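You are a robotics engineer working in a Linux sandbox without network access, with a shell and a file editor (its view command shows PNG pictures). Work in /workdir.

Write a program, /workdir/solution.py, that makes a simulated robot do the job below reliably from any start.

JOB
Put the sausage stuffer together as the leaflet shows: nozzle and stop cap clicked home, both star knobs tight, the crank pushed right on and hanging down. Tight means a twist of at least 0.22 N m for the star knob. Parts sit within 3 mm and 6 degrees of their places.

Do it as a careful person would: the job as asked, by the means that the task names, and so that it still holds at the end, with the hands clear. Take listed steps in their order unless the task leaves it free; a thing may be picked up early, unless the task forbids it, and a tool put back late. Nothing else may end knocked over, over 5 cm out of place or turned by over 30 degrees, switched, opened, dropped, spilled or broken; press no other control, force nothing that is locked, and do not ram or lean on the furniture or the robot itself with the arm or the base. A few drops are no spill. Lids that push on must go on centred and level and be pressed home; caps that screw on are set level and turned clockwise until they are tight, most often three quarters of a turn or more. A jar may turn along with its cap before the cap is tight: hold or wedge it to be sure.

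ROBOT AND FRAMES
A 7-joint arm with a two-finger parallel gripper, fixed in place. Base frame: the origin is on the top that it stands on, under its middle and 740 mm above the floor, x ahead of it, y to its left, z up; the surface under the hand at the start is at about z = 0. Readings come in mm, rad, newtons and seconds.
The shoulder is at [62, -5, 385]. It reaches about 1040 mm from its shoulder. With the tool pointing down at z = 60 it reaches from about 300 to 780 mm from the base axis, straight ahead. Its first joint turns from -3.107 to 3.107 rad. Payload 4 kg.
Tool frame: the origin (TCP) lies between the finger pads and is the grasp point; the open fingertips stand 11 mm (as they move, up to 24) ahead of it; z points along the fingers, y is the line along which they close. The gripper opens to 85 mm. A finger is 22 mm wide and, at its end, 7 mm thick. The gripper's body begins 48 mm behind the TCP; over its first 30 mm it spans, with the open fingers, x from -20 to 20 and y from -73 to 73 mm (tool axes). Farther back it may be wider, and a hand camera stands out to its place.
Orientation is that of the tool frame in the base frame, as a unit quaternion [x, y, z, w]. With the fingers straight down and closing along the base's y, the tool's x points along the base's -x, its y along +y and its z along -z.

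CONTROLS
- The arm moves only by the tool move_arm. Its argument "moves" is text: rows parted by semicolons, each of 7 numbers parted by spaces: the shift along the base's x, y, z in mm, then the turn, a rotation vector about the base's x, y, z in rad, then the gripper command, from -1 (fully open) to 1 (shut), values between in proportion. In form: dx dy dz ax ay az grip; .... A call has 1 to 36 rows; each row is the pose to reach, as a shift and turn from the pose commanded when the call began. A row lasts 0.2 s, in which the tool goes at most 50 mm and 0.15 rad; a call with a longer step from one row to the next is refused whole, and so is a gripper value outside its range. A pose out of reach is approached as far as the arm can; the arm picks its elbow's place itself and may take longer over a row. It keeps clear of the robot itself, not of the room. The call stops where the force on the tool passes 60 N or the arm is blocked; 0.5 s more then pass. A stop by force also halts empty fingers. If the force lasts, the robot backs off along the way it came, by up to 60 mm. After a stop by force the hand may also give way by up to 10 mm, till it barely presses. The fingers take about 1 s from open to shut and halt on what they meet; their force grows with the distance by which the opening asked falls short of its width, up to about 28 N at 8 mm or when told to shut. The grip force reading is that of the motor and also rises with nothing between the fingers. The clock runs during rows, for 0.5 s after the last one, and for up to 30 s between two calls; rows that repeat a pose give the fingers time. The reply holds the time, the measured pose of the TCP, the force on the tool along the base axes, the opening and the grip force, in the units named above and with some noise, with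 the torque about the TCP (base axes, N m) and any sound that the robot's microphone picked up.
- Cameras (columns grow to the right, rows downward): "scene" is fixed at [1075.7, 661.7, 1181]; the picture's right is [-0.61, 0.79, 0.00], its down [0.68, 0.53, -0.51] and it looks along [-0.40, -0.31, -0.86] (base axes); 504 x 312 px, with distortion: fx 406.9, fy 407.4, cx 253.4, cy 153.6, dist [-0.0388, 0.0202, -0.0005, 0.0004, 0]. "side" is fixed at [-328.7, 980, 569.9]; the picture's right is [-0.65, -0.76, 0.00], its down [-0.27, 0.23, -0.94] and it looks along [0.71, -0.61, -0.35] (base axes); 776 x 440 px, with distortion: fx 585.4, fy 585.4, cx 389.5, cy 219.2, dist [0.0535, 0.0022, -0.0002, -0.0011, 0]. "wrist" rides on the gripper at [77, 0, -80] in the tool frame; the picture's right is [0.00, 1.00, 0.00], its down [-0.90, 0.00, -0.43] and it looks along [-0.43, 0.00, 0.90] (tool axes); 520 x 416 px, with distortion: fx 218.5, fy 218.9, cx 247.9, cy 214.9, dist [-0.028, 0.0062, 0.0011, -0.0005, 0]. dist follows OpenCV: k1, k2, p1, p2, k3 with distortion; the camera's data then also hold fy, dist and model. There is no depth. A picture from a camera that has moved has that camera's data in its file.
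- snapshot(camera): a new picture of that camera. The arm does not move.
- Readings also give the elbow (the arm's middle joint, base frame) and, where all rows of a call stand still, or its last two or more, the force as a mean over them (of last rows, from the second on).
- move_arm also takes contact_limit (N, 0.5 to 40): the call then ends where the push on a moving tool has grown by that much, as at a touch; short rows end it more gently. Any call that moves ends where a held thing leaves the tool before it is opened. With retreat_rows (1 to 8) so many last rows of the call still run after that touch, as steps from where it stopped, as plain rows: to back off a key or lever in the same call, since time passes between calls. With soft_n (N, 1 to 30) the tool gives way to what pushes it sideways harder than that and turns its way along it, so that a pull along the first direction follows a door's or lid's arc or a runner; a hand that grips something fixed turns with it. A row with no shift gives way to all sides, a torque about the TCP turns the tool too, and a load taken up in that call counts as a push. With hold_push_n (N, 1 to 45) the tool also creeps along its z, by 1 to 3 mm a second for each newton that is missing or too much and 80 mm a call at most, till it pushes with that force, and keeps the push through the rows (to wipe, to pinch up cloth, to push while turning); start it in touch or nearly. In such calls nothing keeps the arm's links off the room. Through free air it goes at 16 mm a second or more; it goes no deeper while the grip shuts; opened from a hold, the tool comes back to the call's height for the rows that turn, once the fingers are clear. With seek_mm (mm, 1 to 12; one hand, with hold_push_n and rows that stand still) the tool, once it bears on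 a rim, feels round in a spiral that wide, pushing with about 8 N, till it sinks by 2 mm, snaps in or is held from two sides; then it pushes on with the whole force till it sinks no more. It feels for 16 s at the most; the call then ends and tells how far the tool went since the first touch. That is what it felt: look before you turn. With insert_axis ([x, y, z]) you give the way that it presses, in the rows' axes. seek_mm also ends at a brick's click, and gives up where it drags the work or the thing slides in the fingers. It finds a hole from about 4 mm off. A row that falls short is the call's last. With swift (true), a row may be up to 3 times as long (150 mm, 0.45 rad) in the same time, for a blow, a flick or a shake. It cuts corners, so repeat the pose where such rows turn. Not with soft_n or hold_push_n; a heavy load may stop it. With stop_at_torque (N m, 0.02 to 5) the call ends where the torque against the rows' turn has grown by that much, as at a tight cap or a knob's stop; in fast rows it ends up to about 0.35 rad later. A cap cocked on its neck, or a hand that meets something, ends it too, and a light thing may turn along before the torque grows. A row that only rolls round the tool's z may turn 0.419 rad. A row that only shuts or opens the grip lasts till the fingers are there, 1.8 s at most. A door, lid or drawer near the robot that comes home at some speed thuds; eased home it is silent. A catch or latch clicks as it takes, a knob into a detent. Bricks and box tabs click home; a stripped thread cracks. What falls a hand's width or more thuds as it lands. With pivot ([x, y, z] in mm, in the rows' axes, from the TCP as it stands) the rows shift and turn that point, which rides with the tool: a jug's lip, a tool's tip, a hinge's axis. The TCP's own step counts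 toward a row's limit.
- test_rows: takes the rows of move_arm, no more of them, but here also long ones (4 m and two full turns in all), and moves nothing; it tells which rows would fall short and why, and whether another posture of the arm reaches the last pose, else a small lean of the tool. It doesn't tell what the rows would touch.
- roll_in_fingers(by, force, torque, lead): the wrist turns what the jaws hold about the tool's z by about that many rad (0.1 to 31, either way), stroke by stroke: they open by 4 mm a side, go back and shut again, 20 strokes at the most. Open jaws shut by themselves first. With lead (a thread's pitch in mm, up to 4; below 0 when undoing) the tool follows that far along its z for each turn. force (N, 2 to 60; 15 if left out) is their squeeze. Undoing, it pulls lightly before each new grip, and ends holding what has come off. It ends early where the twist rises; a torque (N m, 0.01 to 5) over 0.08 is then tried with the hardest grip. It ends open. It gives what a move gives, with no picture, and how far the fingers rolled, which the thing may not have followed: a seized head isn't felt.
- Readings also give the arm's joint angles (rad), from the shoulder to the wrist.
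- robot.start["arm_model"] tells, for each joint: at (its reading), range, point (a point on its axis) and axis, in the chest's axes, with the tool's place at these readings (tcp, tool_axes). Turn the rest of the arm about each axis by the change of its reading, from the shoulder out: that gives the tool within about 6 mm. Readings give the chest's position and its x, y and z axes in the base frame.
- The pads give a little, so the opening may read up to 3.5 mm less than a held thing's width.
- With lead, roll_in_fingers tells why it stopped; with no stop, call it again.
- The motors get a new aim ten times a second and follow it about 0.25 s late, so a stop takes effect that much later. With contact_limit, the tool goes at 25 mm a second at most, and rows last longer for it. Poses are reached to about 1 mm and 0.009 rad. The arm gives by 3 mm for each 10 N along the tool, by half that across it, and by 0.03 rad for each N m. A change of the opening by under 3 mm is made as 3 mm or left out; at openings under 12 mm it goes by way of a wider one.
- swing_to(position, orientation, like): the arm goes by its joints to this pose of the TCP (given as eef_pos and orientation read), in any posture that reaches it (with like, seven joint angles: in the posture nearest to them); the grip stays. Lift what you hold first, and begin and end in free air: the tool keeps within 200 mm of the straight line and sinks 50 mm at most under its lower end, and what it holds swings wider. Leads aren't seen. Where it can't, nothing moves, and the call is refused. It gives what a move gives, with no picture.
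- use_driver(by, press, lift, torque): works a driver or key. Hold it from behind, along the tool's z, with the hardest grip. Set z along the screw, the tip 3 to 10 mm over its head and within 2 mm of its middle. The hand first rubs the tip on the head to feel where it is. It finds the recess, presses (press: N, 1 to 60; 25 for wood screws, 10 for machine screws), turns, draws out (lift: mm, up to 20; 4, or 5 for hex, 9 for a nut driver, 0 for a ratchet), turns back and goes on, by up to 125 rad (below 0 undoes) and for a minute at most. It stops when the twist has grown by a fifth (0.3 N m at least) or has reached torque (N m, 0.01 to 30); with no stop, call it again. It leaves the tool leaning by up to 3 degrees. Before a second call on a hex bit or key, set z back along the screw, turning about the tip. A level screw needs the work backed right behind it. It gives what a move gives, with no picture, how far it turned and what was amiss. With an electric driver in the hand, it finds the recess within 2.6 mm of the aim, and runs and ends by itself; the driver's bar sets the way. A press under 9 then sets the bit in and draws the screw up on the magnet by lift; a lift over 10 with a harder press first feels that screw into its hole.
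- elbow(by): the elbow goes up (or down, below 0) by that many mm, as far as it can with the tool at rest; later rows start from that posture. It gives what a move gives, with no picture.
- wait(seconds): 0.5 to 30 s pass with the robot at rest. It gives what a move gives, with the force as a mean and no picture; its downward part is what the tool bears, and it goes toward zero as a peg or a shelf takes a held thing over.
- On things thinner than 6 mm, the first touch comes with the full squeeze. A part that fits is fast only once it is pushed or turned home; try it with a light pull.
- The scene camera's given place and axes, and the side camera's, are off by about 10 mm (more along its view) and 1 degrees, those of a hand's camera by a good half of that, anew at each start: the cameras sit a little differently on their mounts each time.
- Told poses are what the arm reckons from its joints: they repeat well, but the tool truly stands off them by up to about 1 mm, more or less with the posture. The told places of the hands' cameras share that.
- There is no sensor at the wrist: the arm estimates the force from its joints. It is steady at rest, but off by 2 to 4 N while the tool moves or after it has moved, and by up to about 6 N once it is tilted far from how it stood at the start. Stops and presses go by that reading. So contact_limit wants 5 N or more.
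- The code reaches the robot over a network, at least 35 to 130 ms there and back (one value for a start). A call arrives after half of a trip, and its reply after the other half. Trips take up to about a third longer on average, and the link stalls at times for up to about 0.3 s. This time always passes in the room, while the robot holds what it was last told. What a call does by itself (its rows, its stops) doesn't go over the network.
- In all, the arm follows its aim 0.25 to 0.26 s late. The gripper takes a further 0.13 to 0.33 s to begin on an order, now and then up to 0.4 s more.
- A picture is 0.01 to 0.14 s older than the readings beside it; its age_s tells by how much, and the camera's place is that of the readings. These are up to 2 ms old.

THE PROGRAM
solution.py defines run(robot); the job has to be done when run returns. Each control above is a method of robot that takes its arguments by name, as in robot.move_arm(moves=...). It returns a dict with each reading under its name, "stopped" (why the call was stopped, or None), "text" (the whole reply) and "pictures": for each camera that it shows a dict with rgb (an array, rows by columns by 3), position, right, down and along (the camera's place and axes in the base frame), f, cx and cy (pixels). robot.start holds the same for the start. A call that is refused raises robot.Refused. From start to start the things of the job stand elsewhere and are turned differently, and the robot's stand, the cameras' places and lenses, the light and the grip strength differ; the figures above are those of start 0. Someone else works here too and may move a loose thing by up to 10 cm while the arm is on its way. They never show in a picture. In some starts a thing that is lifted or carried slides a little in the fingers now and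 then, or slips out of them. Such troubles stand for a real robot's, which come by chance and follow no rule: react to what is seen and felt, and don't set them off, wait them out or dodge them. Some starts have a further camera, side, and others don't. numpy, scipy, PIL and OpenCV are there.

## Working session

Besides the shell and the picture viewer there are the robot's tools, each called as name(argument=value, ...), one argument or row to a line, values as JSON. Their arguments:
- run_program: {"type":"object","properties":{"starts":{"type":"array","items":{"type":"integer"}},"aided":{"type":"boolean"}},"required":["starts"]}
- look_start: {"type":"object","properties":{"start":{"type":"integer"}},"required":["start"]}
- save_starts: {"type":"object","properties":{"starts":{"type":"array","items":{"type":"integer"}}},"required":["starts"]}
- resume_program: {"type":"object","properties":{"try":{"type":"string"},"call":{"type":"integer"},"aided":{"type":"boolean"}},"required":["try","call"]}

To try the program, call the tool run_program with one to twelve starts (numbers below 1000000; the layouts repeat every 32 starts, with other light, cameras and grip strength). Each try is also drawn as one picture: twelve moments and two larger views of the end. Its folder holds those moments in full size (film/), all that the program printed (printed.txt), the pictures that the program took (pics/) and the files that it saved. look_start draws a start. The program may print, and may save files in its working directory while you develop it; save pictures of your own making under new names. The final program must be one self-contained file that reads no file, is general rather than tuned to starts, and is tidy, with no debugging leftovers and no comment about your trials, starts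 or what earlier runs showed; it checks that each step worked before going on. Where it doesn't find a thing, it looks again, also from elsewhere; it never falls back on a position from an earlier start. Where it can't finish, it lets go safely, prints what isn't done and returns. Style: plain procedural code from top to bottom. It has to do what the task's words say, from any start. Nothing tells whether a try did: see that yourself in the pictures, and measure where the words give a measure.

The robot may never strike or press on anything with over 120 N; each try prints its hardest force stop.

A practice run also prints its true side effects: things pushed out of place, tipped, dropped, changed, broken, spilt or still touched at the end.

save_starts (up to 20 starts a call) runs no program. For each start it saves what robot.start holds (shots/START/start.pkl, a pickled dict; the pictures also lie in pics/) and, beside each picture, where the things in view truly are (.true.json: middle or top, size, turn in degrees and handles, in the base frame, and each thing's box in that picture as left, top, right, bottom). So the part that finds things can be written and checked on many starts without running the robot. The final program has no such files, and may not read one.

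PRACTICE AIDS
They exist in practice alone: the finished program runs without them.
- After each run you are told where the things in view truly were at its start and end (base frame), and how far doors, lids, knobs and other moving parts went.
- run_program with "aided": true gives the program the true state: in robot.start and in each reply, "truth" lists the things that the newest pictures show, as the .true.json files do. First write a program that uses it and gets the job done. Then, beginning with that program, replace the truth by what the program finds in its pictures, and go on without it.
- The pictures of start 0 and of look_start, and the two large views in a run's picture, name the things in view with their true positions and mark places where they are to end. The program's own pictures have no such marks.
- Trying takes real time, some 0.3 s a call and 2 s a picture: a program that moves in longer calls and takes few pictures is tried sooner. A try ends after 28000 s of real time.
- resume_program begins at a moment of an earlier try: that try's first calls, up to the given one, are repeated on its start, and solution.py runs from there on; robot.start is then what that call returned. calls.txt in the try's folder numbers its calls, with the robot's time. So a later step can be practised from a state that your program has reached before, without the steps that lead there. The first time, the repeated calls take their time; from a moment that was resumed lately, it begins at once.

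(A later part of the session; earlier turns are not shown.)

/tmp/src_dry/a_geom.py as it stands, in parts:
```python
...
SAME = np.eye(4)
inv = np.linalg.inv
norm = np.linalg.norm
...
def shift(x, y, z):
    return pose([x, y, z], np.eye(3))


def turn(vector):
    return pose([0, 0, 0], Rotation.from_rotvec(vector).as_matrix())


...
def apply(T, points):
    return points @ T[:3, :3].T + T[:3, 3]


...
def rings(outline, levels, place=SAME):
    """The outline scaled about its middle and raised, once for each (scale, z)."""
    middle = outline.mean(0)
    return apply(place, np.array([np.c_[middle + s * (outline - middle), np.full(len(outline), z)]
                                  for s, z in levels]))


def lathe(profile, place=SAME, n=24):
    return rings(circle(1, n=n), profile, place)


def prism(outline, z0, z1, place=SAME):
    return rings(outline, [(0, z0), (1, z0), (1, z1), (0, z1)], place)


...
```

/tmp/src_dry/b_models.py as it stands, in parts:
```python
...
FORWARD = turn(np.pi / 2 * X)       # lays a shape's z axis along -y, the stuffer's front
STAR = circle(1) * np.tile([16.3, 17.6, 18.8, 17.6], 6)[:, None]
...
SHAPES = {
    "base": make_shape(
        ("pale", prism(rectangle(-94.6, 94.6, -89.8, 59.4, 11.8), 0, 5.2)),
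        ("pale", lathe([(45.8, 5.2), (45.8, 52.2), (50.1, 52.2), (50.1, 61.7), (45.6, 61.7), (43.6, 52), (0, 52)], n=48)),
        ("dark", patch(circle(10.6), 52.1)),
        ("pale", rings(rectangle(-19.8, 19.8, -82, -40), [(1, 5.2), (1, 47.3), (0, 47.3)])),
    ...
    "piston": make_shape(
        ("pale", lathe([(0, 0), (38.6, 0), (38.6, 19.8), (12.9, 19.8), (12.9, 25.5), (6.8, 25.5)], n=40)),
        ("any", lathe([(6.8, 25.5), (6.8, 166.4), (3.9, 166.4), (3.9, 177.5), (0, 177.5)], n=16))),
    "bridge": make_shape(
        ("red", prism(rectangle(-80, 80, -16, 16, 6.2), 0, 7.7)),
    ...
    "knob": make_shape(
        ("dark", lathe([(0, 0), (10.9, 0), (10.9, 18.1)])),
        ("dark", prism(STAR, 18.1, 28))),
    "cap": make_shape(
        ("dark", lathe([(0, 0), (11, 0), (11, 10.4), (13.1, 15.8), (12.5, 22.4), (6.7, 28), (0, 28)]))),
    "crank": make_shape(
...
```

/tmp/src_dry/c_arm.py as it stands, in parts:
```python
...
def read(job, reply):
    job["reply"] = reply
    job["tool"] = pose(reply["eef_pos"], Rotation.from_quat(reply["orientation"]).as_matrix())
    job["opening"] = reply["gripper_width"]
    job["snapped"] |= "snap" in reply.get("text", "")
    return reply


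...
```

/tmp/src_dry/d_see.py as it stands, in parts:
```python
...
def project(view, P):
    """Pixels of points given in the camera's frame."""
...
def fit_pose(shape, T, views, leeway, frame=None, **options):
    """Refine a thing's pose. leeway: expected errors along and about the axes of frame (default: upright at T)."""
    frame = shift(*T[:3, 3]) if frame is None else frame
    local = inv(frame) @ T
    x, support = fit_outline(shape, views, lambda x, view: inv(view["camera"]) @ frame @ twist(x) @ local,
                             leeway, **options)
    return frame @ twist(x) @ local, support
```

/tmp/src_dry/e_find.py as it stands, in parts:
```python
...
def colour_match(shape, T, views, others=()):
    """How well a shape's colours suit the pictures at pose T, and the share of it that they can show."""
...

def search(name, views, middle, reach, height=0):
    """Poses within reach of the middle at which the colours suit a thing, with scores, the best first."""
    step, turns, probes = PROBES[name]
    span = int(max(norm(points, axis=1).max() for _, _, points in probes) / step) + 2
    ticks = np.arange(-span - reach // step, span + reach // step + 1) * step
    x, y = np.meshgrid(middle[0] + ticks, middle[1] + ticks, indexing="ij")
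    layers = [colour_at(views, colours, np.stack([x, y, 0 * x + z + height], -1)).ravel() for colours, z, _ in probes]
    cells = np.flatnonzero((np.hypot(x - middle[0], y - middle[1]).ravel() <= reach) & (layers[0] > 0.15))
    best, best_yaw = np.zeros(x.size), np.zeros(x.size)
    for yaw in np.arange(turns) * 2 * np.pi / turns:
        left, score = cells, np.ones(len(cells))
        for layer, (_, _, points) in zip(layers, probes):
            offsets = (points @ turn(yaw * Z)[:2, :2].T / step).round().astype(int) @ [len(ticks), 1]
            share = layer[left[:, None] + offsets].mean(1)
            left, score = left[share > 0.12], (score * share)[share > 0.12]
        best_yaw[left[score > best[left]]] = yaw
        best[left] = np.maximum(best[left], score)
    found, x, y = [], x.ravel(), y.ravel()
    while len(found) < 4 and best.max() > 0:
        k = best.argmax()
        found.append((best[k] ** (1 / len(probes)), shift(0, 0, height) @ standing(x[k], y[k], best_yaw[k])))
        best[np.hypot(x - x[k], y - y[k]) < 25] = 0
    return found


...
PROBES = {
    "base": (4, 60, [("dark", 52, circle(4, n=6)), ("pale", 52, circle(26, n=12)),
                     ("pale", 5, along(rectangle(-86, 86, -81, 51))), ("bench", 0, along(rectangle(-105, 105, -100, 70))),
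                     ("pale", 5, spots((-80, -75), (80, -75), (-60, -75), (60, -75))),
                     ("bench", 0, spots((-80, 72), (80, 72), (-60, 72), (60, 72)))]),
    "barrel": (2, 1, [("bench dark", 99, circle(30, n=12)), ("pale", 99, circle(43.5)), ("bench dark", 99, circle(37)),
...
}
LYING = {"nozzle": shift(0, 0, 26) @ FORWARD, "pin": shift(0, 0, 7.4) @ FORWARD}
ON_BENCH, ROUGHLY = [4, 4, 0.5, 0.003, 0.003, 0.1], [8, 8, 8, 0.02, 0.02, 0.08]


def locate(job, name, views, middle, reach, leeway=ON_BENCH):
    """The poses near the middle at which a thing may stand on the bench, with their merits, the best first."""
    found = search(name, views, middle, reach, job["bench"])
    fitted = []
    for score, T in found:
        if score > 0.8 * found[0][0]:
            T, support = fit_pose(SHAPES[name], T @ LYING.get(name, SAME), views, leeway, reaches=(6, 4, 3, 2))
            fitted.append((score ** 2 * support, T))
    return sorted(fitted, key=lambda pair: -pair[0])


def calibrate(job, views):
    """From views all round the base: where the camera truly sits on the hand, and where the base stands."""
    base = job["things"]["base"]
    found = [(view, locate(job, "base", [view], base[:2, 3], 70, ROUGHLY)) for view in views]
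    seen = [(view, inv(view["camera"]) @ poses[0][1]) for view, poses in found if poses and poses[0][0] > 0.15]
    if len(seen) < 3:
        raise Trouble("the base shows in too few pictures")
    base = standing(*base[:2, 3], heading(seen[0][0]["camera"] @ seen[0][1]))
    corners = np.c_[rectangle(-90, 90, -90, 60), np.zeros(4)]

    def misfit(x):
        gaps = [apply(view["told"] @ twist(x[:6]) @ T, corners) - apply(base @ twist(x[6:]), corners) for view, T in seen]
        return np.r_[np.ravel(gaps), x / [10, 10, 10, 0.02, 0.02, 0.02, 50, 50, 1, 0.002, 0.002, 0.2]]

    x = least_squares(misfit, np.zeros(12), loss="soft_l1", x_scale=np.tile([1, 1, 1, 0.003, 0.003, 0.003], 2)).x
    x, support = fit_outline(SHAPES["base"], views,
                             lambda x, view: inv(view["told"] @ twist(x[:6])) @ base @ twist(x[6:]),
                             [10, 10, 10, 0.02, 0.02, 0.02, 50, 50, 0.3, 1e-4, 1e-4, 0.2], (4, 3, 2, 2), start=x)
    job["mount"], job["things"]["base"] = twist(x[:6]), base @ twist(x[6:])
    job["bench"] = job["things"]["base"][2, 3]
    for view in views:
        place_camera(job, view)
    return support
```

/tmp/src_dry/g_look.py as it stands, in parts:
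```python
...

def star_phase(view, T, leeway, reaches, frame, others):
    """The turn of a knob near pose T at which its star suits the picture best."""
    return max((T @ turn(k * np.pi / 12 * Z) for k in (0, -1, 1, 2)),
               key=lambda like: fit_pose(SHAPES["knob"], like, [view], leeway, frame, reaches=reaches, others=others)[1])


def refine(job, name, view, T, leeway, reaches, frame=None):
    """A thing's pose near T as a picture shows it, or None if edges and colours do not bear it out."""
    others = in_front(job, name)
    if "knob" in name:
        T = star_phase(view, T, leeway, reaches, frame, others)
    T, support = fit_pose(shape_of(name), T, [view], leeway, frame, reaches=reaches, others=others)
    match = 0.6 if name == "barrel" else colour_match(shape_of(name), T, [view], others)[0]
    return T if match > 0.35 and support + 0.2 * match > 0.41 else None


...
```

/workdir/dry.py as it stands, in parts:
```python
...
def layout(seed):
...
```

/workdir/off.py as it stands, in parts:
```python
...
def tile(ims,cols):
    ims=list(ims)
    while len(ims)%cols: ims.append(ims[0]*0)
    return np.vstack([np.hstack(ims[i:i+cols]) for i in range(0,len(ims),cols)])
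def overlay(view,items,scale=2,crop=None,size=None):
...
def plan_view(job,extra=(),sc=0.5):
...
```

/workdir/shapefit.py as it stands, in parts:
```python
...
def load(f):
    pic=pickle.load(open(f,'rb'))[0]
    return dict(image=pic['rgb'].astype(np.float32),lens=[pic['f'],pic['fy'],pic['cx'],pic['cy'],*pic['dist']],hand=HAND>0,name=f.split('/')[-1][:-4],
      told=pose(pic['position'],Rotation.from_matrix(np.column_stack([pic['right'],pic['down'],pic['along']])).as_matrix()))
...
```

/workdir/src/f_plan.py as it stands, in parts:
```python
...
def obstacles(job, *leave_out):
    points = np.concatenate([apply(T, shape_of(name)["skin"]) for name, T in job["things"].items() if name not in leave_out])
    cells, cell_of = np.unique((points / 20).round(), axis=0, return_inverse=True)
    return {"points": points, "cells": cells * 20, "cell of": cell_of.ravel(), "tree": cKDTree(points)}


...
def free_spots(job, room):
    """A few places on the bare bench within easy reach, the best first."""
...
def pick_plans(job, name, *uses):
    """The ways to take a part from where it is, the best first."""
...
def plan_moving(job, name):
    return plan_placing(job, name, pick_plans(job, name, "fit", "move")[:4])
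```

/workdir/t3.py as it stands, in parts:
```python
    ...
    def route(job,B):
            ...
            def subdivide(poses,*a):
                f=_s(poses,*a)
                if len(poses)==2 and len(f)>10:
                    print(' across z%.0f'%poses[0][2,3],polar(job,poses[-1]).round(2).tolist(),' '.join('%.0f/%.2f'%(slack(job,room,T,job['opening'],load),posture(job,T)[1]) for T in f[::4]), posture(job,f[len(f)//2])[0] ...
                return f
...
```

```bash
cd /workdir; cat runs/017_start*/log.txt | grep -E "^DROP" | sed 's/DROP //; s/knob ./knob/; s/pics [0-9]* //; s/\.0//g' | sort -k1,1 -k3,3n | awk '{if($1!=p){printf "\n%s:",$1;p=$1}; $1="";$2=""; printf "%s;",$0}' | sed 's/, /,/g; s/  */ /g'; echo; cat runs/017_start*/log.txt | grep -E "travel|Trouble|BAD|swing" | cut -c1-170 | head -20; cat runs/017_start*/calls.txt | grep -c swing_to; cat /tmp/dry_a.txt /tmp/dry_b.txt | grep -E "FAIL|!" | cut -c1-260;  cat /tmp/dry_a.txt /tmp/dry_b.txt | wc -l
```

```text
barrel: 170 ([63,12,50],[92,92,100]); 171 ([-3,-23,50],[92,92,100]); 172 ([-39,34,50],[92,92,100]); 278 ([-1153,416,-696],[92,92,100]); 278 ([-168,137,45],[92,92,100]); 278 ([130,-32,49],[92,92,100]); 279 ([-35,-19,50],[92,92,100]); 279 ([28,-14,50],[92,92,100]);
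bridge: 172 ([15,15,22],[160,86,44]); 240 ([-3,-12,22],[160,86,44]); 240 ([6,-7,22],[160,86,44]); 277 ([14,-12,22],[160,86,44]); 309 ([-4,1,22],[160,86,44]); 309 ([1,-0,22],[160,86,44]); 309 ([14,73,43],[160,86,44]); 309 ([21,21,22],[160,86,44]);
cap: 133 ([-107,-37,14],[27,27,28]); 133 ([90,68,14],[27,27,28]); 134 ([6,36,15],[27,27,28]); 205 ([-80,-58,13],[27,27,28]); 239 ([-131,-650,-727],[27,27,28]); 240 ([159,130,15],[27,27,28]); 275 ([-90,-25,15],[27,27,28]); 311 ([18,-164,14],[27,27,28]);
crank: 139 ([62,-9,11],[22,87,58]); 174 ([100,-16,12],[22,87,58]); 207 ([58,-2,11],[22,87,58]); 207 ([8,-35,29],[22,87,58]); 240 ([26,-33,11],[22,87,58]); 274 ([-98,-0,12],[22,87,58]); 293 ([-101,195,13],[22,87,58]); 305 ([48,70,11],[22,87,58]);
knob: 131 ([-11,-3,15],[38,38,30]); 131 ([-33,-73,15],[38,38,30]); 131 ([-8,-74,15],[38,38,30]); 131 ([78,58,15],[38,38,30]); 166 ([8,-206,15],[38,38,30]); 234 ([-31,55,15],[38,38,30]); 234 ([-47,-68,16],[38,38,30]); 235 ([-44,91,15],[38,38,30]); 235 ([76,-5,15],[38,38,30]); 236 ([-20,-61,15],[38,38,30]); 304 ([-84,2,15],[38,38,30]); 304 ([-85,157,15],[38,38,30]); 304 ([81,4,16],[38,38,30]); 305 ([-16,17,15],[38,38,30]); 306 ([-71,-70,15],[38,38,30]); 306 ([5,71,15],[38,38,30]);
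nozzle: 143 ([147,-43,15],[36,36,121]); 145 ([4,24,25],[36,36,121]); 213 ([330,11,-725],[36,36,121]); 248 ([-0,25,17],[36,36,121]); 248 ([9,2,29],[36,36,121]); 284 ([-42,-23,22],[36,36,121]); 317 ([-8,11,26],[36,36,121]); 319 ([273,52,11],[36,36,121]);
pin: 164 ([-45,44,8],[15,15,53]); 165 ([-33,41,8],[15,15,53]); 165 ([17,-111,8],[15,15,53]); 203 ([-62,13,8],[15,15,53]); 238 ([-41,-44,9],[15,15,53]); 307 ([10,-7,8],[15,15,53]); 309 ([-38,188,7],[15,15,53]); 311 ([49,-391,-732],[15,15,53]);
piston: 227 ([11,8,89],[79,79,178]); 258 ([-191,3,23],[79,79,178]); 258 ([0,1,89],[79,79,178]); 259 ([-101,-155,23],[79,79,178]); 260 ([-12,-22,89],[79,79,178]); 260 ([32,-125,23],[79,79,178]); 289 ([65,123,23],[79,79,178]); 290 ([-76,-120,23],[79,79,178]);
  look_in_hand pin pic 41 BAD sup 0.17 col 0.84 [-1.5 0.5 -0.1 | -0.6 1.8 0.6] w=14.7
  look_in_hand pin pic 41 BAD sup 0.19 col 0.86 [-3.2 0.6 -0.6 | -2.9 14.5 -1.7] w=14.7
233
115 ok (bar7) noz0 (bar7) (kno36) (bar7) (bar7) !the pin cannot be take! (pin28) pin45 bar7 pis12 bri0 kno0 (kno12) kno0 kno0 kno0 kno0 cap0 (cra12) cra55 128s
0 FAIL noz0 (pin30) pin45 bar7 pis12 bri12 kno0 kno0 kno0 kno0 kno0 (cap24) cap0 (cra24) !no clear way for the h! !no clear way for the h! !no clear way for the h! !no clear way for the h! !no clear way for the h! !no clear way for the h! 36s
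1 FAIL (pin0) noz24 pin45 bar7 pis0 bri0 kno0 kno0 kno0 kno0 kno0 cap0 (cra12) (!no clear way for the h!) (!no clear way for the h!) (!no clear way for the h!) (!no clear way for the h!) (!no clear way for the h!) !no clear way for the h! 50s
11 FAIL (cap0) noz0 (pis12) (bar7) (bar7) (bar7) !the pin cannot be take! (bar7) (bar7) (bar7) (bar7) !the pin cannot be take! (bar7) (bar7) (bar7) (bar7) !the pin cannot be take! (bar7) (bar7) (bar7) (bar7) !the pin cannot be take! (bar7) (bar7) (bar7) (bar7)
13 FAIL (cap0) noz24 (pin15) !no clear way for the h! !no clear way for the h! !no clear way for the h! !no clear way for the h! !no clear way for the h! !no clear way for the h! 30s
58
```

```bash
cd /workdir
sed -i 's/if len(poses)==2 and len(f)>10:/if len(poses)==13 and abs(polar(job,poses[0])[5]-polar(job,poses[-1])[5])<9 and 0:/' t3.py; for s in 0 1 13; do OMP_NUM_THREADS=1 python3 t3.py $s | grep -v "^    " | grep -vE "Traceback|t3.py|^\[\[" | sed 's/  File "<string>", line [0-9]*,//' | tr '\n' ' ' | cut -c1-900; echo; echo; done
```

```text
0 None 40 A [ 482. -197.  118.] [1.82, 494.83, 117.37, -0.3, 0.29, 0.8] B [ 417. -202.  274.] [1.45, 425.27, 274.14, -0.0, -0.0, -0.0] ['19/0.84', '19/0.85', '11/0.88', '-2/0.85', '-11/0.75', '-17/0.64', '-17/0.54', '-16/0.43', '-17/0.32', '-17/0.20'] [1.82 0.86 0.   1.69 0.37 0.93 0.53] [-0.35  0.2  -0.91] ['30/0.75', '30/0.82', '30/0.86', '30/0.74', '30/0.62', '30/0.49', '30/0.37', '28/0.23', '-12/0.08', '-52/-0.10'] [1.45 0.42 0.   1.78 0.   0.94 0.  ] [ 0.  0. -1.]  in fit_part  in fetch  in look_over  in look_at  in travel  in route  in <genexpr>  in climb Trouble: no clear way for the hand  




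13 None 39.8 A [-470. -189.   96.] [-1.79, 424.85, 95.83, 0.25, 0.08, -1.28] B [-461. -202.  253.] [-1.58, 422.33, 252.17, -0.0, 0.0, -0.0] ['17/0.59', '17/0.60', '17/0.62', '17/0.66', '17/0.71', '17/0.76', '17/0.84', '17/0.74', '17/0.63', '17/0.51'] [-1.79  0.79  0.    1.94 -0.49  0.55 -0.84] [ 0.26  0.02 -0.97] ['30/0.71', '30/0.77', '30/0.84', '30/0.81', '30/0.69', '30/0.56', '30/0.44', '30/0.31', '9/0.17', '-31/0.01'] [-1.58  0.45  0.    1.82  0.    0.87 -0.  ] [ 0.  0. -1.]  in fit_part  in fetch  in look_over  in look_at  in travel  in route  in <genexpr>  in climb Trouble: no clear way for the hand  

Traceback (most recent call last):
  File "/workdir/t3.py", line 26, in <module>
    recover(job); fit_part(job,name)
    ~~~~~~~^^^^^
  File "<string>", line 1441, in recover
  File "<string>", line 44, in set_down
IndexError: list index out of range
```

```bash
cd /workdir; cat > t1.py <<'E'
exec(open('dry.py').read().split("if __name__")[0])
print=builtins.print
job=pickle.load(open('/tmp/dry11.pkl','rb')); ims=[plan_view(job)]
t=time.time(); P=pick_plans(job,'pin','fit','move'); print(len(P),[round(p['cost'],1) for p in P],time.time()-t)
print(plan_moving(job,'pin') is not None,time.time()-t)
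print([apply(inv(job['things']['base']),s).round()[:2].tolist() for s in free_spots(job,obstacles(job,'pin'))])
ims.append(plan_view(layout(115)))
cv2.imwrite('v/a.png',tile(ims,2))
E
OMP_NUM_THREADS=1 python3 t1.py; cat /tmp/dry_a.txt /tmp/dry_b.txt | grep -E "FAIL|!" | cut -c1-120;  cat /tmp/dry_a.txt /tmp/dry_b.txt | wc -l
```

```text
0 [] 3.1751492023468018
False 6.564239978790283
[[20.0, 120.0], [-60.0, 120.0], [180.0, -180.0], [100.0, 120.0], [160.0, -40.0], [-140.0, 100.0], [360.0, -40.0], [180.0, 120.0], [240.0, -40.0], [-160.0, -20.0], [300.0, -80.0], [420.0, -0.0], [-340.0, -120.0], [-420.0, 100.0], [-240.0, -80.0], [-380.0, -60.0], [240.0, 80.0], [-420.0, 20.0], [-380.0, -180.0], [-300.0, -180.0], [-420.0, -120.0], [-460.0, -40.0], [-300.0, 120.0], [-360.0, 60.0], [-300.0, -40.0], [-460.0, -180.0], [420.0, 80.0]]
115 ok (bar7) noz0 (bar7) (kno36) (bar7) (bar7) !the pin cannot be take! (pin28) pin45 bar7 pis12 bri0 kno0 (kno12) kno0
0 FAIL noz0 (pin30) pin45 bar7 pis12 bri12 kno0 kno0 kno0 kno0 kno0 (cap24) cap0 (cra24) !no clear way for the h! !no cl
1 FAIL (pin0) noz24 pin45 bar7 pis0 bri0 kno0 kno0 kno0 kno0 kno0 cap0 (cra12) (!no clear way for the h!) (!no clear way
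11 FAIL (cap0) noz0 (pis12) (bar7) (bar7) (bar7) !the pin cannot be take! (bar7) (bar7) (bar7) (bar7) !the pin cannot be
13 FAIL (cap0) noz24 (pin15) !no clear way for the h! !no clear way for the h! !no clear way for the h! !no clear way fo
63
```

View /workdir/v/a.png

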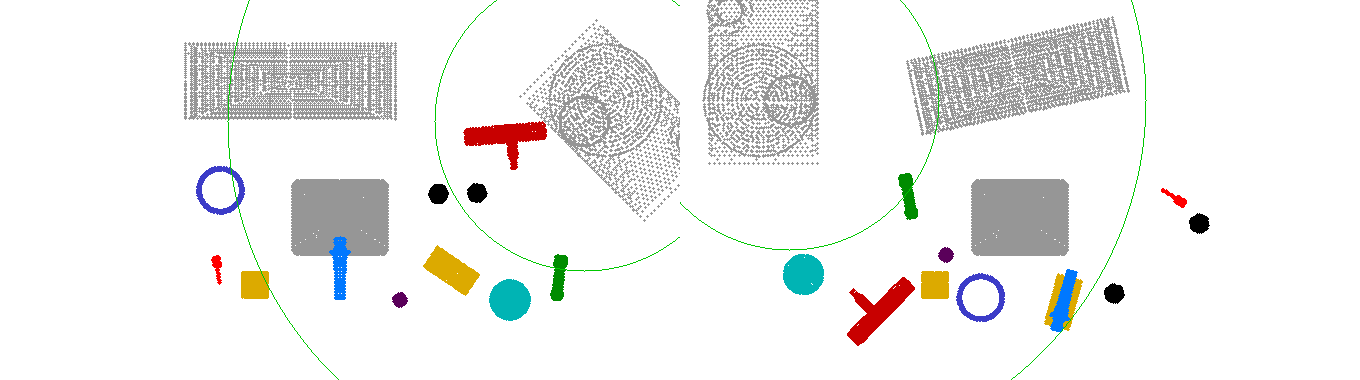

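```bash
cd /workdir; cat > drops.py <<'E'
exec(open('off.py').read())
def load_drop(f):
    name,place,ns,t=pickle.load(open(f,'rb')); d=os.path.dirname(f); views=[]
    for n in ns:
        v,job,_=pickle.load(open(d+'/p%03d.pkl'%n,'rb')); v['image']=v['image'].astype(np.float32); views.append(v)
    return name,place,views,t,job
DROPS=sorted(glob.glob('runs/017_*/drop_*.pkl'),key=lambda f:(os.path.basename(f)[5:9],f))
def crop(view,c,size,out=120):
    P=apply(inv(view['camera']),np.array(c,float)); u=project(view,P); s=out/(size*218/P[2])
    return cv2.warpAffine(view['image'][:,:,::-1].copy(),np.array([[s,0,out/2-u[0]*s],[0,s,out/2-u[1]*s]]),(out,out),flags=cv2.INTER_CUBIC).clip(0,255).astype(np.uint8)
E
cat > t1.py <<'E'
exec(open('drops.py').read())
ims=[]
for f in DROPS:
    name,place,views,t,job=load_drop(f)
    if t['centre'][2]<0: continue
    im=crop(views[0],t['centre'],max(t['size'])*1.3+25,130); cv2.putText(im,'%s z%d'%(f.split('start')[1][:2],t['centre'][2]),(2,12),0,.45,(0,255,255),1); ims.append(im)
cv2.imwrite('v/a.png',tile(ims,11))
E
OMP_NUM_THREADS=1 python3 t1.py
```

```text
(no output)
```

View /workdir/v/a.png

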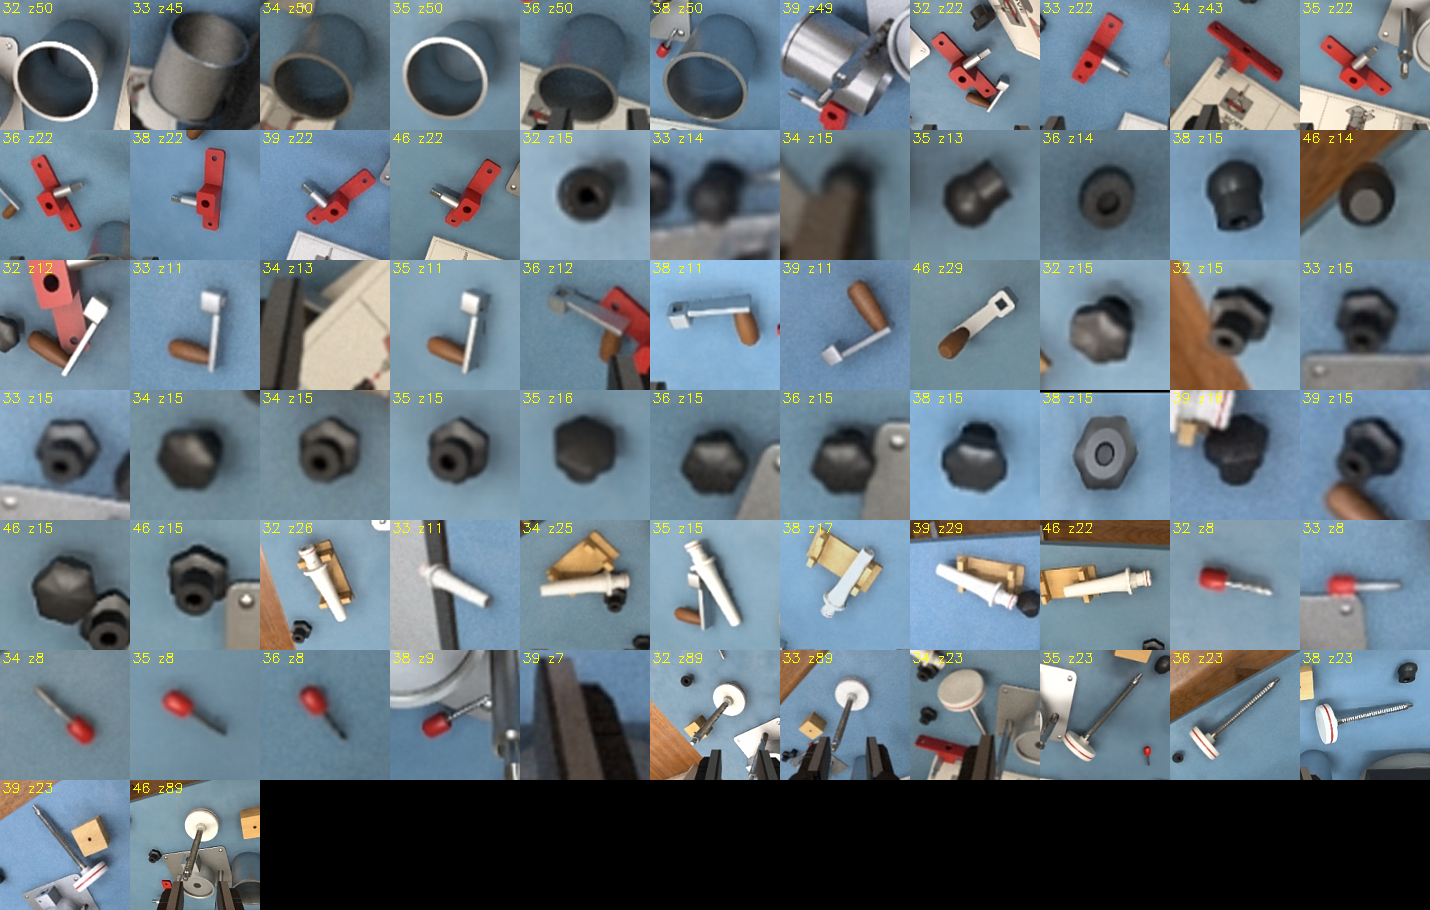

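```bash
cd /workdir; python3 - <<'E'
def sub(f,a,b,n=1):
    s=open(f).read(); assert s.count(a)==n,(f,a,s.count(a)); open(f,'w').write(s.replace(a,b))
F='src/e_find.py'
sub(F,'''def search(name, views, middle, reach, height=0):
    """Poses within reach of the middle at which the colours suit a thing, with scores, the best first."""
    step, turns, probes = PROBES[name]
''','''def search(pattern, views, middle, reach, height):
    """Poses within reach of the middle at which the colours suit a pattern of probes, with scores, the best first."""
    step, turns, probes = pattern
''')
s=open(F).read(); a=s.index('LYING = {'); b=s.index('def calibrate')
s=s[:a]+'''ON_BENCH, ROUGHLY = [4, 4, 0.5, 0.003, 0.003, 0.1], [8, 8, 8, 0.02, 0.02, 0.08]
ANYHOW = [4, 4, 2, 0.08, 0.08, 0.1]


def make_probes(shape, T):
    """A pattern of probes for a shape that lies at pose T, and the shape's pose in that pattern."""
    points = apply(T, shape["skin"])
    tree = cKDTree(points[:, :2])
    top = np.array([points[near, 2].max() for near in tree.query_ball_point(points[:, :2], 2)])
    shown = (points[:, 2] > top - 3) & (shape["normals"] @ T[2, :3] > 0.7)
    kinds = [(colour.replace("any", "pale dark"), round(z / 12)) for colour, z in zip(shape["colours"], points[:, 2])]
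    groups = [(kind[0], points[shown & [other == kind for other in kinds]]) for kind in sorted(set(kinds))]
    groups = sorted((group for group in groups if len(group[1]) > 0.08 * shown.sum()), key=lambda group: -len(group[1]))
    grid = np.mgrid[-200:200:2, -200:200:2].reshape(2, -1).T
    gap, nearest = tree.query(grid)
    groups.append(("bench wood", np.c_[grid, top[nearest]][np.abs(gap - 7) < 1]))
    first = groups[0][1]
    origin = first[norm(first - first.mean(0), axis=1).argmin()] * [1, 1, 0]
    probes = [(colours, P[:, 2].mean(), (P - origin)[::1 + len(P) // 24, :2]) for colours, P in groups]
    return (2, 60, probes), shift(*-origin) @ T


def locate(job, name, views, middle, reach, leeway=ON_BENCH, others=()):
    """The poses near the middle at which a thing may lie on the bench, with their merits, the best first."""
    patterns, fitted = [(PROBES[name], LYING.get(name, SAME))], []
    if leeway is ANYHOW:
        patterns += [make_probes(SHAPES[name], T) for T in TIPPED.get(name, [])]
    for pattern, lies in patterns:
        found = search(pattern, views, middle, reach, job["bench"])
        for score, T in found:
            if score > 0.8 * found[0][0]:
                T, support = fit_pose(SHAPES[name], T @ lies, views, leeway, reaches=(6, 4, 3, 2), others=others)
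                fitted.append((score ** 2 * support, T, score, support, colour_match(SHAPES[name], T, views, others)[0]))
    return sorted(fitted, key=lambda pair: -pair[0])


'''+s[b:]
open(F,'w').write(s)
open('src/b_models.py','a').write('''

def tipped(name, degrees, first=SAME, height=0):
    """A thing's pose when it is tipped forward by so much and its lowest point is so high over the bench."""
    T = turn(np.radians(degrees) * X) @ first
    return shift(0, 0, height - apply(T, SHAPES[name]["skin"])[:, 2].min()) @ T


# How things lie at the start, if not upright, and other ways in which they come to lie after a fall.
LYING = {"nozzle": shift(0, 0, 26) @ FORWARD, "pin": shift(0, 0, 7.4) @ FORWARD}
TIPPED = {"nozzle": [tipped("nozzle", 96), tipped("nozzle", 80, height=4), tipped("nozzle", 110)],
          "pin": [tipped("pin", 78, height=2), tipped("pin", 105)],
          "piston": [tipped("piston", 102)],
          "bridge": [tipped("bridge", -90)],
          "knob": [tipped("knob", 90), tipped("knob", 66), tipped("knob", 180)],
          "cap": [tipped("cap", 85), tipped("cap", 180)],
          "crank": [tipped("crank", 90, turn(side * np.pi / 2 * Z)) for side in (-1, 1)]}
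''')
E
cat > t1.py <<'E'
exec(open('drops.py').read())
ims=[]; pick=sys.argv[2:]
for f in DROPS:
    name,place,views,t,job=load_drop(f); n=name.split()[0]
    if t['centre'][2]<0 or n not in pick: continue
    t0=time.time(); R=locate(job,n,views,t['centre'][:2],25+(60 if n in('piston','nozzle','crank','bridge') else 0),ANYHOW)
    R.sort(key=lambda r:-r[3]*(r[4]+.2))
    print(f.split('start')[1][:2],name,' | '.join('%.0f: sc %.2f sup %.2f col %.2f'%(np.degrees(np.arccos(r[1][2,2])),*r[2:]) for r in R[:3]),'%.0fs'%(time.time()-t0))
    if R:
        im=overlay(views[0],[(n,R[0][1])],size=150); cv2.putText(im,'%s %.0f'%(f.split('start')[1][:2],np.degrees(np.arccos(R[0][1][2,2]))),(2,12),0,.45,(0,255,255),1); ims.append(im)
cv2.imwrite(sys.argv[1],tile(ims,9))
E
export OMP_NUM_THREADS=1; pkill -f dry.py; (python3 t1.py v/a.png cap knob > /tmp/a.txt 2>&1 & python3 t1.py v/b.png crank nozzle piston pin > /tmp/b.txt 2>&1; wait); cat /tmp/a.txt /tmp/b.txt; python3 -c "
import cv2,numpy as np; cv2.imwrite('/workdir/v/a.png',np.vstack([cv2.imread('/workdir/v/a.png'),cv2.imread('/workdir/v/b.png')]))"
```

```text
32 cap 88: sc 0.89 sup 0.58 col 0.85 | 3: sc 0.85 sup 0.53 col 0.81 | 176: sc 0.90 sup 0.45 col 0.89 0s
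33 cap 2: sc 0.78 sup 0.55 col 0.89 | 177: sc 0.74 sup 0.42 col 0.90 | 88: sc 0.77 sup 0.39 col 0.83 0s
34 cap 81: sc 0.92 sup 0.56 col 0.85 | 171: sc 0.92 sup 0.45 col 0.93 | 6: sc 0.85 sup 0.43 col 0.80 0s
35 cap 83: sc 0.85 sup 0.66 col 0.83 | 169: sc 0.85 sup 0.45 col 0.84 | 5: sc 0.78 sup 0.40 col 0.82 0s
36 cap 179: sc 0.94 sup 0.56 col 0.85 | 4: sc 0.88 sup 0.53 col 0.79 | 82: sc 0.90 sup 0.42 col 0.73 0s
38 cap 84: sc 0.90 sup 0.60 col 0.83 | 168: sc 0.88 sup 0.51 col 0.90 | 3: sc 0.83 sup 0.44 col 0.82 0s
46 cap 1: sc 0.70 sup 0.65 col 0.77 | 178: sc 0.69 sup 0.45 col 0.70 | 78: sc 0.67 sup 0.43 col 0.65 0s
32 knob 1 1: sc 0.77 sup 0.65 col 0.78 | 57: sc 0.83 sup 0.34 col 0.73 | 89: sc 0.76 sup 0.32 col 0.75 0s
32 knob 2 179: sc 0.86 sup 0.66 col 0.79 | 2: sc 0.70 sup 0.42 col 0.72 | 67: sc 0.76 sup 0.36 col 0.73 0s
33 knob 1 179: sc 0.89 sup 0.56 col 0.85 | 4: sc 0.78 sup 0.37 col 0.76 | 70: sc 0.84 sup 0.32 col 0.79 1s
33 knob 2 179: sc 0.85 sup 0.55 col 0.81 | 2: sc 0.74 sup 0.35 col 0.66 | 59: sc 0.79 sup 0.32 col 0.71 0s
34 knob 1 1: sc 0.79 sup 0.56 col 0.80 | 55: sc 0.84 sup 0.33 col 0.71 | 168: sc 0.81 sup 0.31 col 0.71 0s
34 knob 2 179: sc 0.81 sup 0.52 col 0.74 | 67: sc 0.74 sup 0.30 col 0.71 | 0: sc 0.71 sup 0.29 col 0.67 1s
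35 knob 1 180: sc 0.81 sup 0.63 col 0.73 | 64: sc 0.74 sup 0.37 col 0.63 | 4: sc 0.71 sup 0.33 col 0.66 0s
35 knob 2 65: sc 0.91 sup 0.45 col 0.89 | 9: sc 0.85 sup 0.33 col 0.87 | 177: sc 0.93 sup 0.26 col 0.90 0s
36 knob 1 1: sc 0.77 sup 0.56 col 0.84 | 52: sc 0.86 sup 0.38 col 0.76 | 88: sc 0.77 sup 0.30 col 0.79 1s
36 knob 2 2: sc 0.72 sup 0.43 col 0.84 | 55: sc 0.85 sup 0.37 col 0.71 | 91: sc 0.72 sup 0.30 col 0.83 1s
38 knob 1 3: sc 0.87 sup 0.48 col 0.83 | 57: sc 0.90 sup 0.39 col 0.79 | 90: sc 0.86 sup 0.32 col 0.82 1s
38 knob 2 179: sc 0.84 sup 0.68 col 0.76 | 6: sc 0.73 sup 0.42 col 0.71 | 90: sc 0.73 sup 0.36 col 0.71 0s
39 knob 1 1: sc 0.74 sup 0.31 col 0.88 | 87: sc 0.77 sup 0.32 col 0.84 | 172: sc 0.89 sup 0.30 col 0.89 1s
39 knob 2 177: sc 0.88 sup 0.47 col 0.83 | 6: sc 0.79 sup 0.42 col 0.75 | 72: sc 0.82 sup 0.35 col 0.80 0s
46 knob 1 0: sc 0.71 sup 0.63 col 0.78 | 58: sc 0.82 sup 0.35 col 0.77 | 88: sc 0.71 sup 0.33 col 0.75 1s
46 knob 2 180: sc 0.85 sup 0.66 col 0.85 | 2: sc 0.76 sup 0.44 col 0.75 | 71: sc 0.81 sup 0.37 col 0.82 0s
32 crank 101: sc 0.71 sup 0.60 col 0.78 | 8: sc 0.45 sup 0.27 col 0.37 | 91: sc 0.53 sup 0.22 col 0.45 1s
33 crank 91: sc 0.84 sup 0.58 col 0.77 | 7: sc 0.61 sup 0.28 col 0.39 | 92: sc 0.60 sup 0.23 col 0.41 1s
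34 crank 93: sc 0.51 sup 0.21 col 0.56 | 5: sc 0.54 sup 0.18 col 0.56 | 6: sc 0.55 sup 0.12 col 0.60 1s
35 crank 91: sc 0.80 sup 0.58 col 0.67 | 13: sc 0.65 sup 0.29 col 0.34 | 96: sc 0.59 sup 0.21 col 0.43 1s
36 crank 99: sc 0.75 sup 0.48 col 0.68 | 8: sc 0.55 sup 0.26 col 0.36 | 100: sc 0.53 sup 0.24 col 0.40 1s
38 crank 91: sc 0.87 sup 0.62 col 0.66 | 8: sc 0.61 sup 0.32 col 0.36 | 86: sc 0.62 sup 0.24 col 0.36 1s
39 crank 90: sc 0.84 sup 0.61 col 0.76 | 9: sc 0.54 sup 0.29 col 0.37 | 92: sc 0.58 sup 0.23 col 0.47 1s
46 crank 0: sc 0.88 sup 0.72 col 0.75 | 91: sc 0.43 sup 0.29 col 0.30 | 83: sc 0.48 sup 0.34 col 0.23 1s
32 nozzle 90: sc 0.76 sup 0.60 col 0.86 | 90: sc 0.77 sup 0.60 col 0.86 | 90: sc 0.75 sup 0.60 col 0.86 1s
33 nozzle 94: sc 0.71 sup 0.55 col 0.86 | 94: sc 0.65 sup 0.47 col 0.92 | 112: sc 0.65 sup 0.32 col 0.88 2s
34 nozzle 78: sc 0.65 sup 0.52 col 0.86 | 78: sc 0.76 sup 0.52 col 0.83 | 103: sc 0.67 sup 0.32 col 0.83 1s
35 nozzle 96: sc 0.86 sup 0.60 col 0.93 | 105: sc 0.66 sup 0.38 col 0.89 | 83: sc 0.69 sup 0.33 col 0.88 1s
38 nozzle 93: sc 0.89 sup 0.62 col 0.91 | 93: sc 0.70 sup 0.62 col 0.91 | 93: sc 0.84 sup 0.62 col 0.91 2s
39 nozzle 96: sc 0.56 sup 0.57 col 0.85 | 96: sc 0.69 sup 0.57 col 0.84 | 98: sc 0.69 sup 0.48 col 0.84 2s
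46 nozzle 83: sc 0.56 sup 0.62 col 0.87 | 83: sc 0.78 sup 0.62 col 0.86 | 86: sc 0.69 sup 0.40 col 0.75 2s
32 pin 92: sc 0.92 sup 0.68 col 0.92 | 93: sc 0.63 sup 0.68 col 0.92 | 82: sc 0.76 sup 0.35 col 0.88 0s
33 pin 87: sc 0.76 sup 0.54 col 0.92 | 101: sc 0.72 sup 0.37 col 0.87 | 87: sc 0.81 sup 0.32 col 0.68 0s
34 pin 94: sc 0.91 sup 0.53 col 0.93 | 96: sc 0.63 sup 0.52 col 0.92 | 91: sc 0.80 sup 0.51 col 0.92 0s
35 pin 90: sc 0.84 sup 0.58 col 0.92 | 89: sc 0.82 sup 0.56 col 0.93 | 103: sc 0.50 sup 0.47 col 0.92 0s
36 pin 90: sc 0.82 sup 0.56 col 0.92 | 88: sc 0.84 sup 0.55 col 0.92 | 92: sc 0.57 sup 0.55 col 0.91 0s
38 pin 99: sc 0.76 sup 0.63 col 0.89 | 79: sc 0.78 sup 0.35 col 0.67 | 92: sc 0.87 sup 0.30 col 0.70 0s
39 pin 89: sc 0.81 sup 0.50 col 0.95 | 78: sc 0.83 sup 0.32 col 0.84 | 103: sc 0.76 sup 0.25 col 0.61 0s
32 piston 0: sc 0.88 sup 0.62 col 0.89 | 104: sc 0.59 sup 0.17 col 0.73 | 104: sc 0.69 sup 0.16 col 0.26 1s
33 piston 0: sc 0.84 sup 0.53 col 0.86 | 99: sc 0.50 sup 0.18 col 0.62 | 107: sc 0.49 sup 0.13 col 0.38 1s
34 piston 104: sc 0.81 sup 0.29 col 0.64 | 104: sc 0.72 sup 0.17 col 0.80 | 1: sc 0.74 sup 0.15 col 0.87 1s
35 piston 101: sc 0.80 sup 0.35 col 0.73 | 99: sc 0.68 sup 0.18 col 0.61 | 1: sc 0.59 sup 0.16 col 0.66 1s
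36 piston 105: sc 0.84 sup 0.33 col 0.61 | 6: sc 0.72 sup 0.14 col 0.53 | 2: sc 0.62 sup 0.12 col 0.62 1s
38 piston 101: sc 0.81 sup 0.37 col 0.77 | 6: sc 0.72 sup 0.20 col 0.57 | 2: sc 0.63 sup 0.12 col 0.39 1s
39 piston 102: sc 0.75 sup 0.38 col 0.62 | 2: sc 0.56 sup 0.17 col 0.61 | 99: sc 0.70 sup 0.18 col 0.54 1s
46 piston 0: sc 0.86 sup 0.63 col 0.89 | 99: sc 0.65 sup 0.23 col 0.64 | 94: sc 0.72 sup 0.18 col 0.70 1s
```

View /workdir/v/a.png

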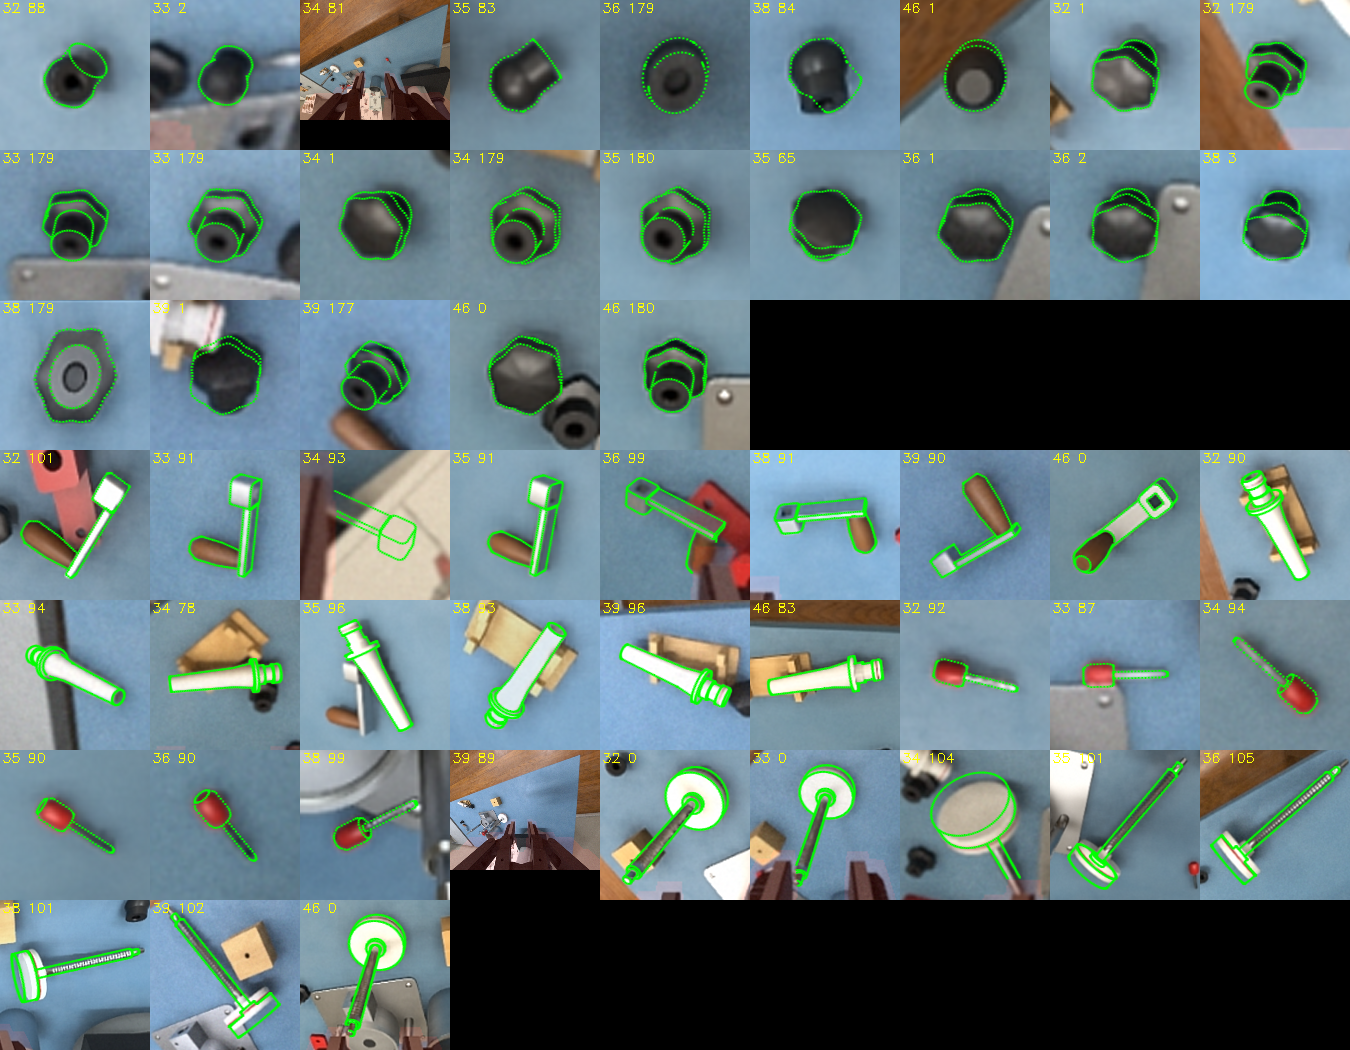

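```bash
cd /workdir; python3 - <<'E'
def sub(f,a,b,n=1):
    s=open(f).read(); assert s.count(a)==n,(f,a,s.count(a)); open(f,'w').write(s.replace(a,b))
F='src/e_find.py'
s=open(F).read(); a=s.index('def locate('); b=s.index('def calibrate')
s=s[:a]+'''def locate(job, name, views, middle, reach, leeway=ON_BENCH, others=()):
    """The poses near the middle at which a thing may lie on the bench, with their merits, the best first.

    With the leeway ANYHOW the thing may have fallen, and the outline counts for more than the colours."""
    shape, patterns, fitted = SHAPES[name], [(PROBES[name], LYING.get(name, SAME))], []
    power, reaches = (0.5, (10, 6, 4, 3, 2)) if leeway is ANYHOW else (2, (6, 4, 3, 2))
    if leeway is ANYHOW:
        patterns += [make_probes(shape, T) for T in TIPPED.get(name, [])]
    for pattern, lies in patterns:
        found = search(pattern, views, middle, reach, job["bench"])
        for score, T in [(score, T @ lies) for score, T in found if score > 0.8 * found[0][0]]:
            pivot = shift(*apply(T, shape["skin"]).mean(0))
            tries = [fit_pose(shape, pivot @ turn(k * np.pi / 4 * Z) @ inv(pivot) @ T, views, leeway, pivot,
                              reaches=reaches, others=others) for k in range(8 if name in ("knob", "cap") else 1)]
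            T, support = max(tries, key=lambda fit: fit[1])
            fitted.append((score ** power * support, T))
    return sorted(fitted, key=lambda pair: -pair[0])


'''+s[b:]
open(F,'w').write(s)
M='src/b_models.py'
sub(M,'''        ("dark", lathe([(0, 0), (10.9, 0), (10.9, 18.1)])),
        ("dark", prism(STAR, 18.1, 28))),''','''        ("dark", lathe([(0, 3), (4, 3), (4, 0), (10.9, 0), (10.9, 18.1)])),
        ("dark", rings(STAR, [(0, 18.1), (1, 18.1), (1, 28), (0, 30)]))),''')
sub(M,'lathe([(0, 0), (11, 0), (11, 10.4)','lathe([(0, 6), (4.2, 6), (4.2, 0), (11, 0), (11, 10.4)')
sub(M,'''(6.8, 25.5)], n=40)),
''','''(6.8, 25.5)], n=40)),
        ("red", lathe([(38.8, 8.5), (38.8, 11.5)], n=40)),
''')
sub(M,'"knob": [tipped("knob", 90), tipped("knob", 66), tipped("knob", 180)]','"knob": [tipped("knob", 90), tipped("knob", 66), tipped("knob", 66, turn(np.pi / 6 * Z)), tipped("knob", 180)]')
G='src/g_look.py'
s=open(G).read(); a=s.index('def star_phase('); b=s.index('def refine(')
s=s[:a]+s[b:]; s=s.replace('''    if "knob" in name:
        T = star_phase(view, T, leeway, reaches, frame, others)
''','')
open(G,'w').write(s)
E
cat > t1.py <<'E'
exec(open('drops.py').read())
ims=[]; pick=sys.argv[2:]
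for f in DROPS:
    name,place,views,t,job=load_drop(f); n=name.split()[0]
    if t['centre'][2]<0 or n not in pick or (n=='knob' and f.split('start')[1][:2] not in('35','39','36')): continue
    t0=time.time(); R=locate(job,n,views,t['centre'][:2],25+(60 if n in('piston','nozzle','crank','bridge') else 0),ANYHOW)
    print(f.split('start')[1][:2],name,' | '.join('%.0f: %.2f'%(np.degrees(np.arccos(r[1][2,2])),r[0]) for r in R[:3]),'low %.1f'%apply(R[0][1],SHAPES[n]['skin'])[:,2].min(),'%.0fs'%(time.time()-t0))
    if n=='piston' and R[0][1][2,2]>.5: continue
    for v in views[::2]:
        im=overlay(v,[(n,R[0][1])],size=170); cv2.putText(im,'%s %.0f'%(f.split('start')[1][:2],np.degrees(np.arccos(R[0][1][2,2]))),(2,12),0,.45,(0,255,255),1); ims.append(im)
cv2.imwrite(sys.argv[1],tile(ims,8))
E
export OMP_NUM_THREADS=1; (python3 t1.py v/a.png cap knob > /tmp/a.txt 2>&1 & python3 t1.py v/b.png piston > /tmp/b.txt 2>&1; wait); cat /tmp/a.txt /tmp/b.txt; python3 -c "
import cv2,numpy as np; cv2.imwrite('/workdir/v/a.png',np.vstack([cv2.imread('/workdir/v/a.png'),cv2.imread('/workdir/v/b.png')]))"
```

```text
32 cap 87: 0.51 | 3: 0.50 | 177: 0.36 low 0.2 1s
33 cap 2: 0.49 | 87: 0.33 | 177: 0.30 low -1.4 1s
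34 cap 80: 0.43 | 6: 0.40 | 171: 0.34 low -0.9 1s
35 cap 82: 0.62 | 168: 0.38 | 6: 0.36 low -0.9 1s
36 cap 4: 0.50 | 179: 0.49 | 82: 0.40 low 1.7 1s
38 cap 85: 0.56 | 3: 0.40 | 168: 0.39 low -0.1 1s
46 cap 1: 0.54 | 83: 0.35 | 176: 0.30 low -0.7 1s
35 knob 1 180: 0.55 | 2: 0.52 | 56: 0.34 low -0.5 3s
35 knob 2 65: 0.54 | 64: 0.44 | 9: 0.31 low -0.1 3s
36 knob 1 1: 0.51 | 48: 0.39 | 48: 0.35 low 0.3 3s
36 knob 2 2: 0.48 | 48: 0.37 | 52: 0.35 low 0.5 3s
39 knob 1 65: 0.46 | 65: 0.44 | 72: 0.40 low 0.1 3s
39 knob 2 180: 0.55 | 7: 0.37 | 55: 0.37 low 0.2 3s
32 piston 0: 0.55 low -0.1 1s
33 piston 0: 0.46 low -0.2 1s
34 piston 102: 0.40 | 4: 0.15 | 3: 0.15 low 0.8 1s
35 piston 102: 0.43 | 6: 0.13 | 5: 0.12 low 0.4 1s
36 piston 102: 0.44 | 10: 0.13 | 12: 0.10 low 2.0 1s
38 piston 102: 0.47 | 6: 0.17 | 7: 0.16 low 0.4 1s
39 piston 102: 0.47 | 3: 0.13 | 8: 0.13 low 0.6 1s
46 piston 0: 0.57 low -0.4 1s
```

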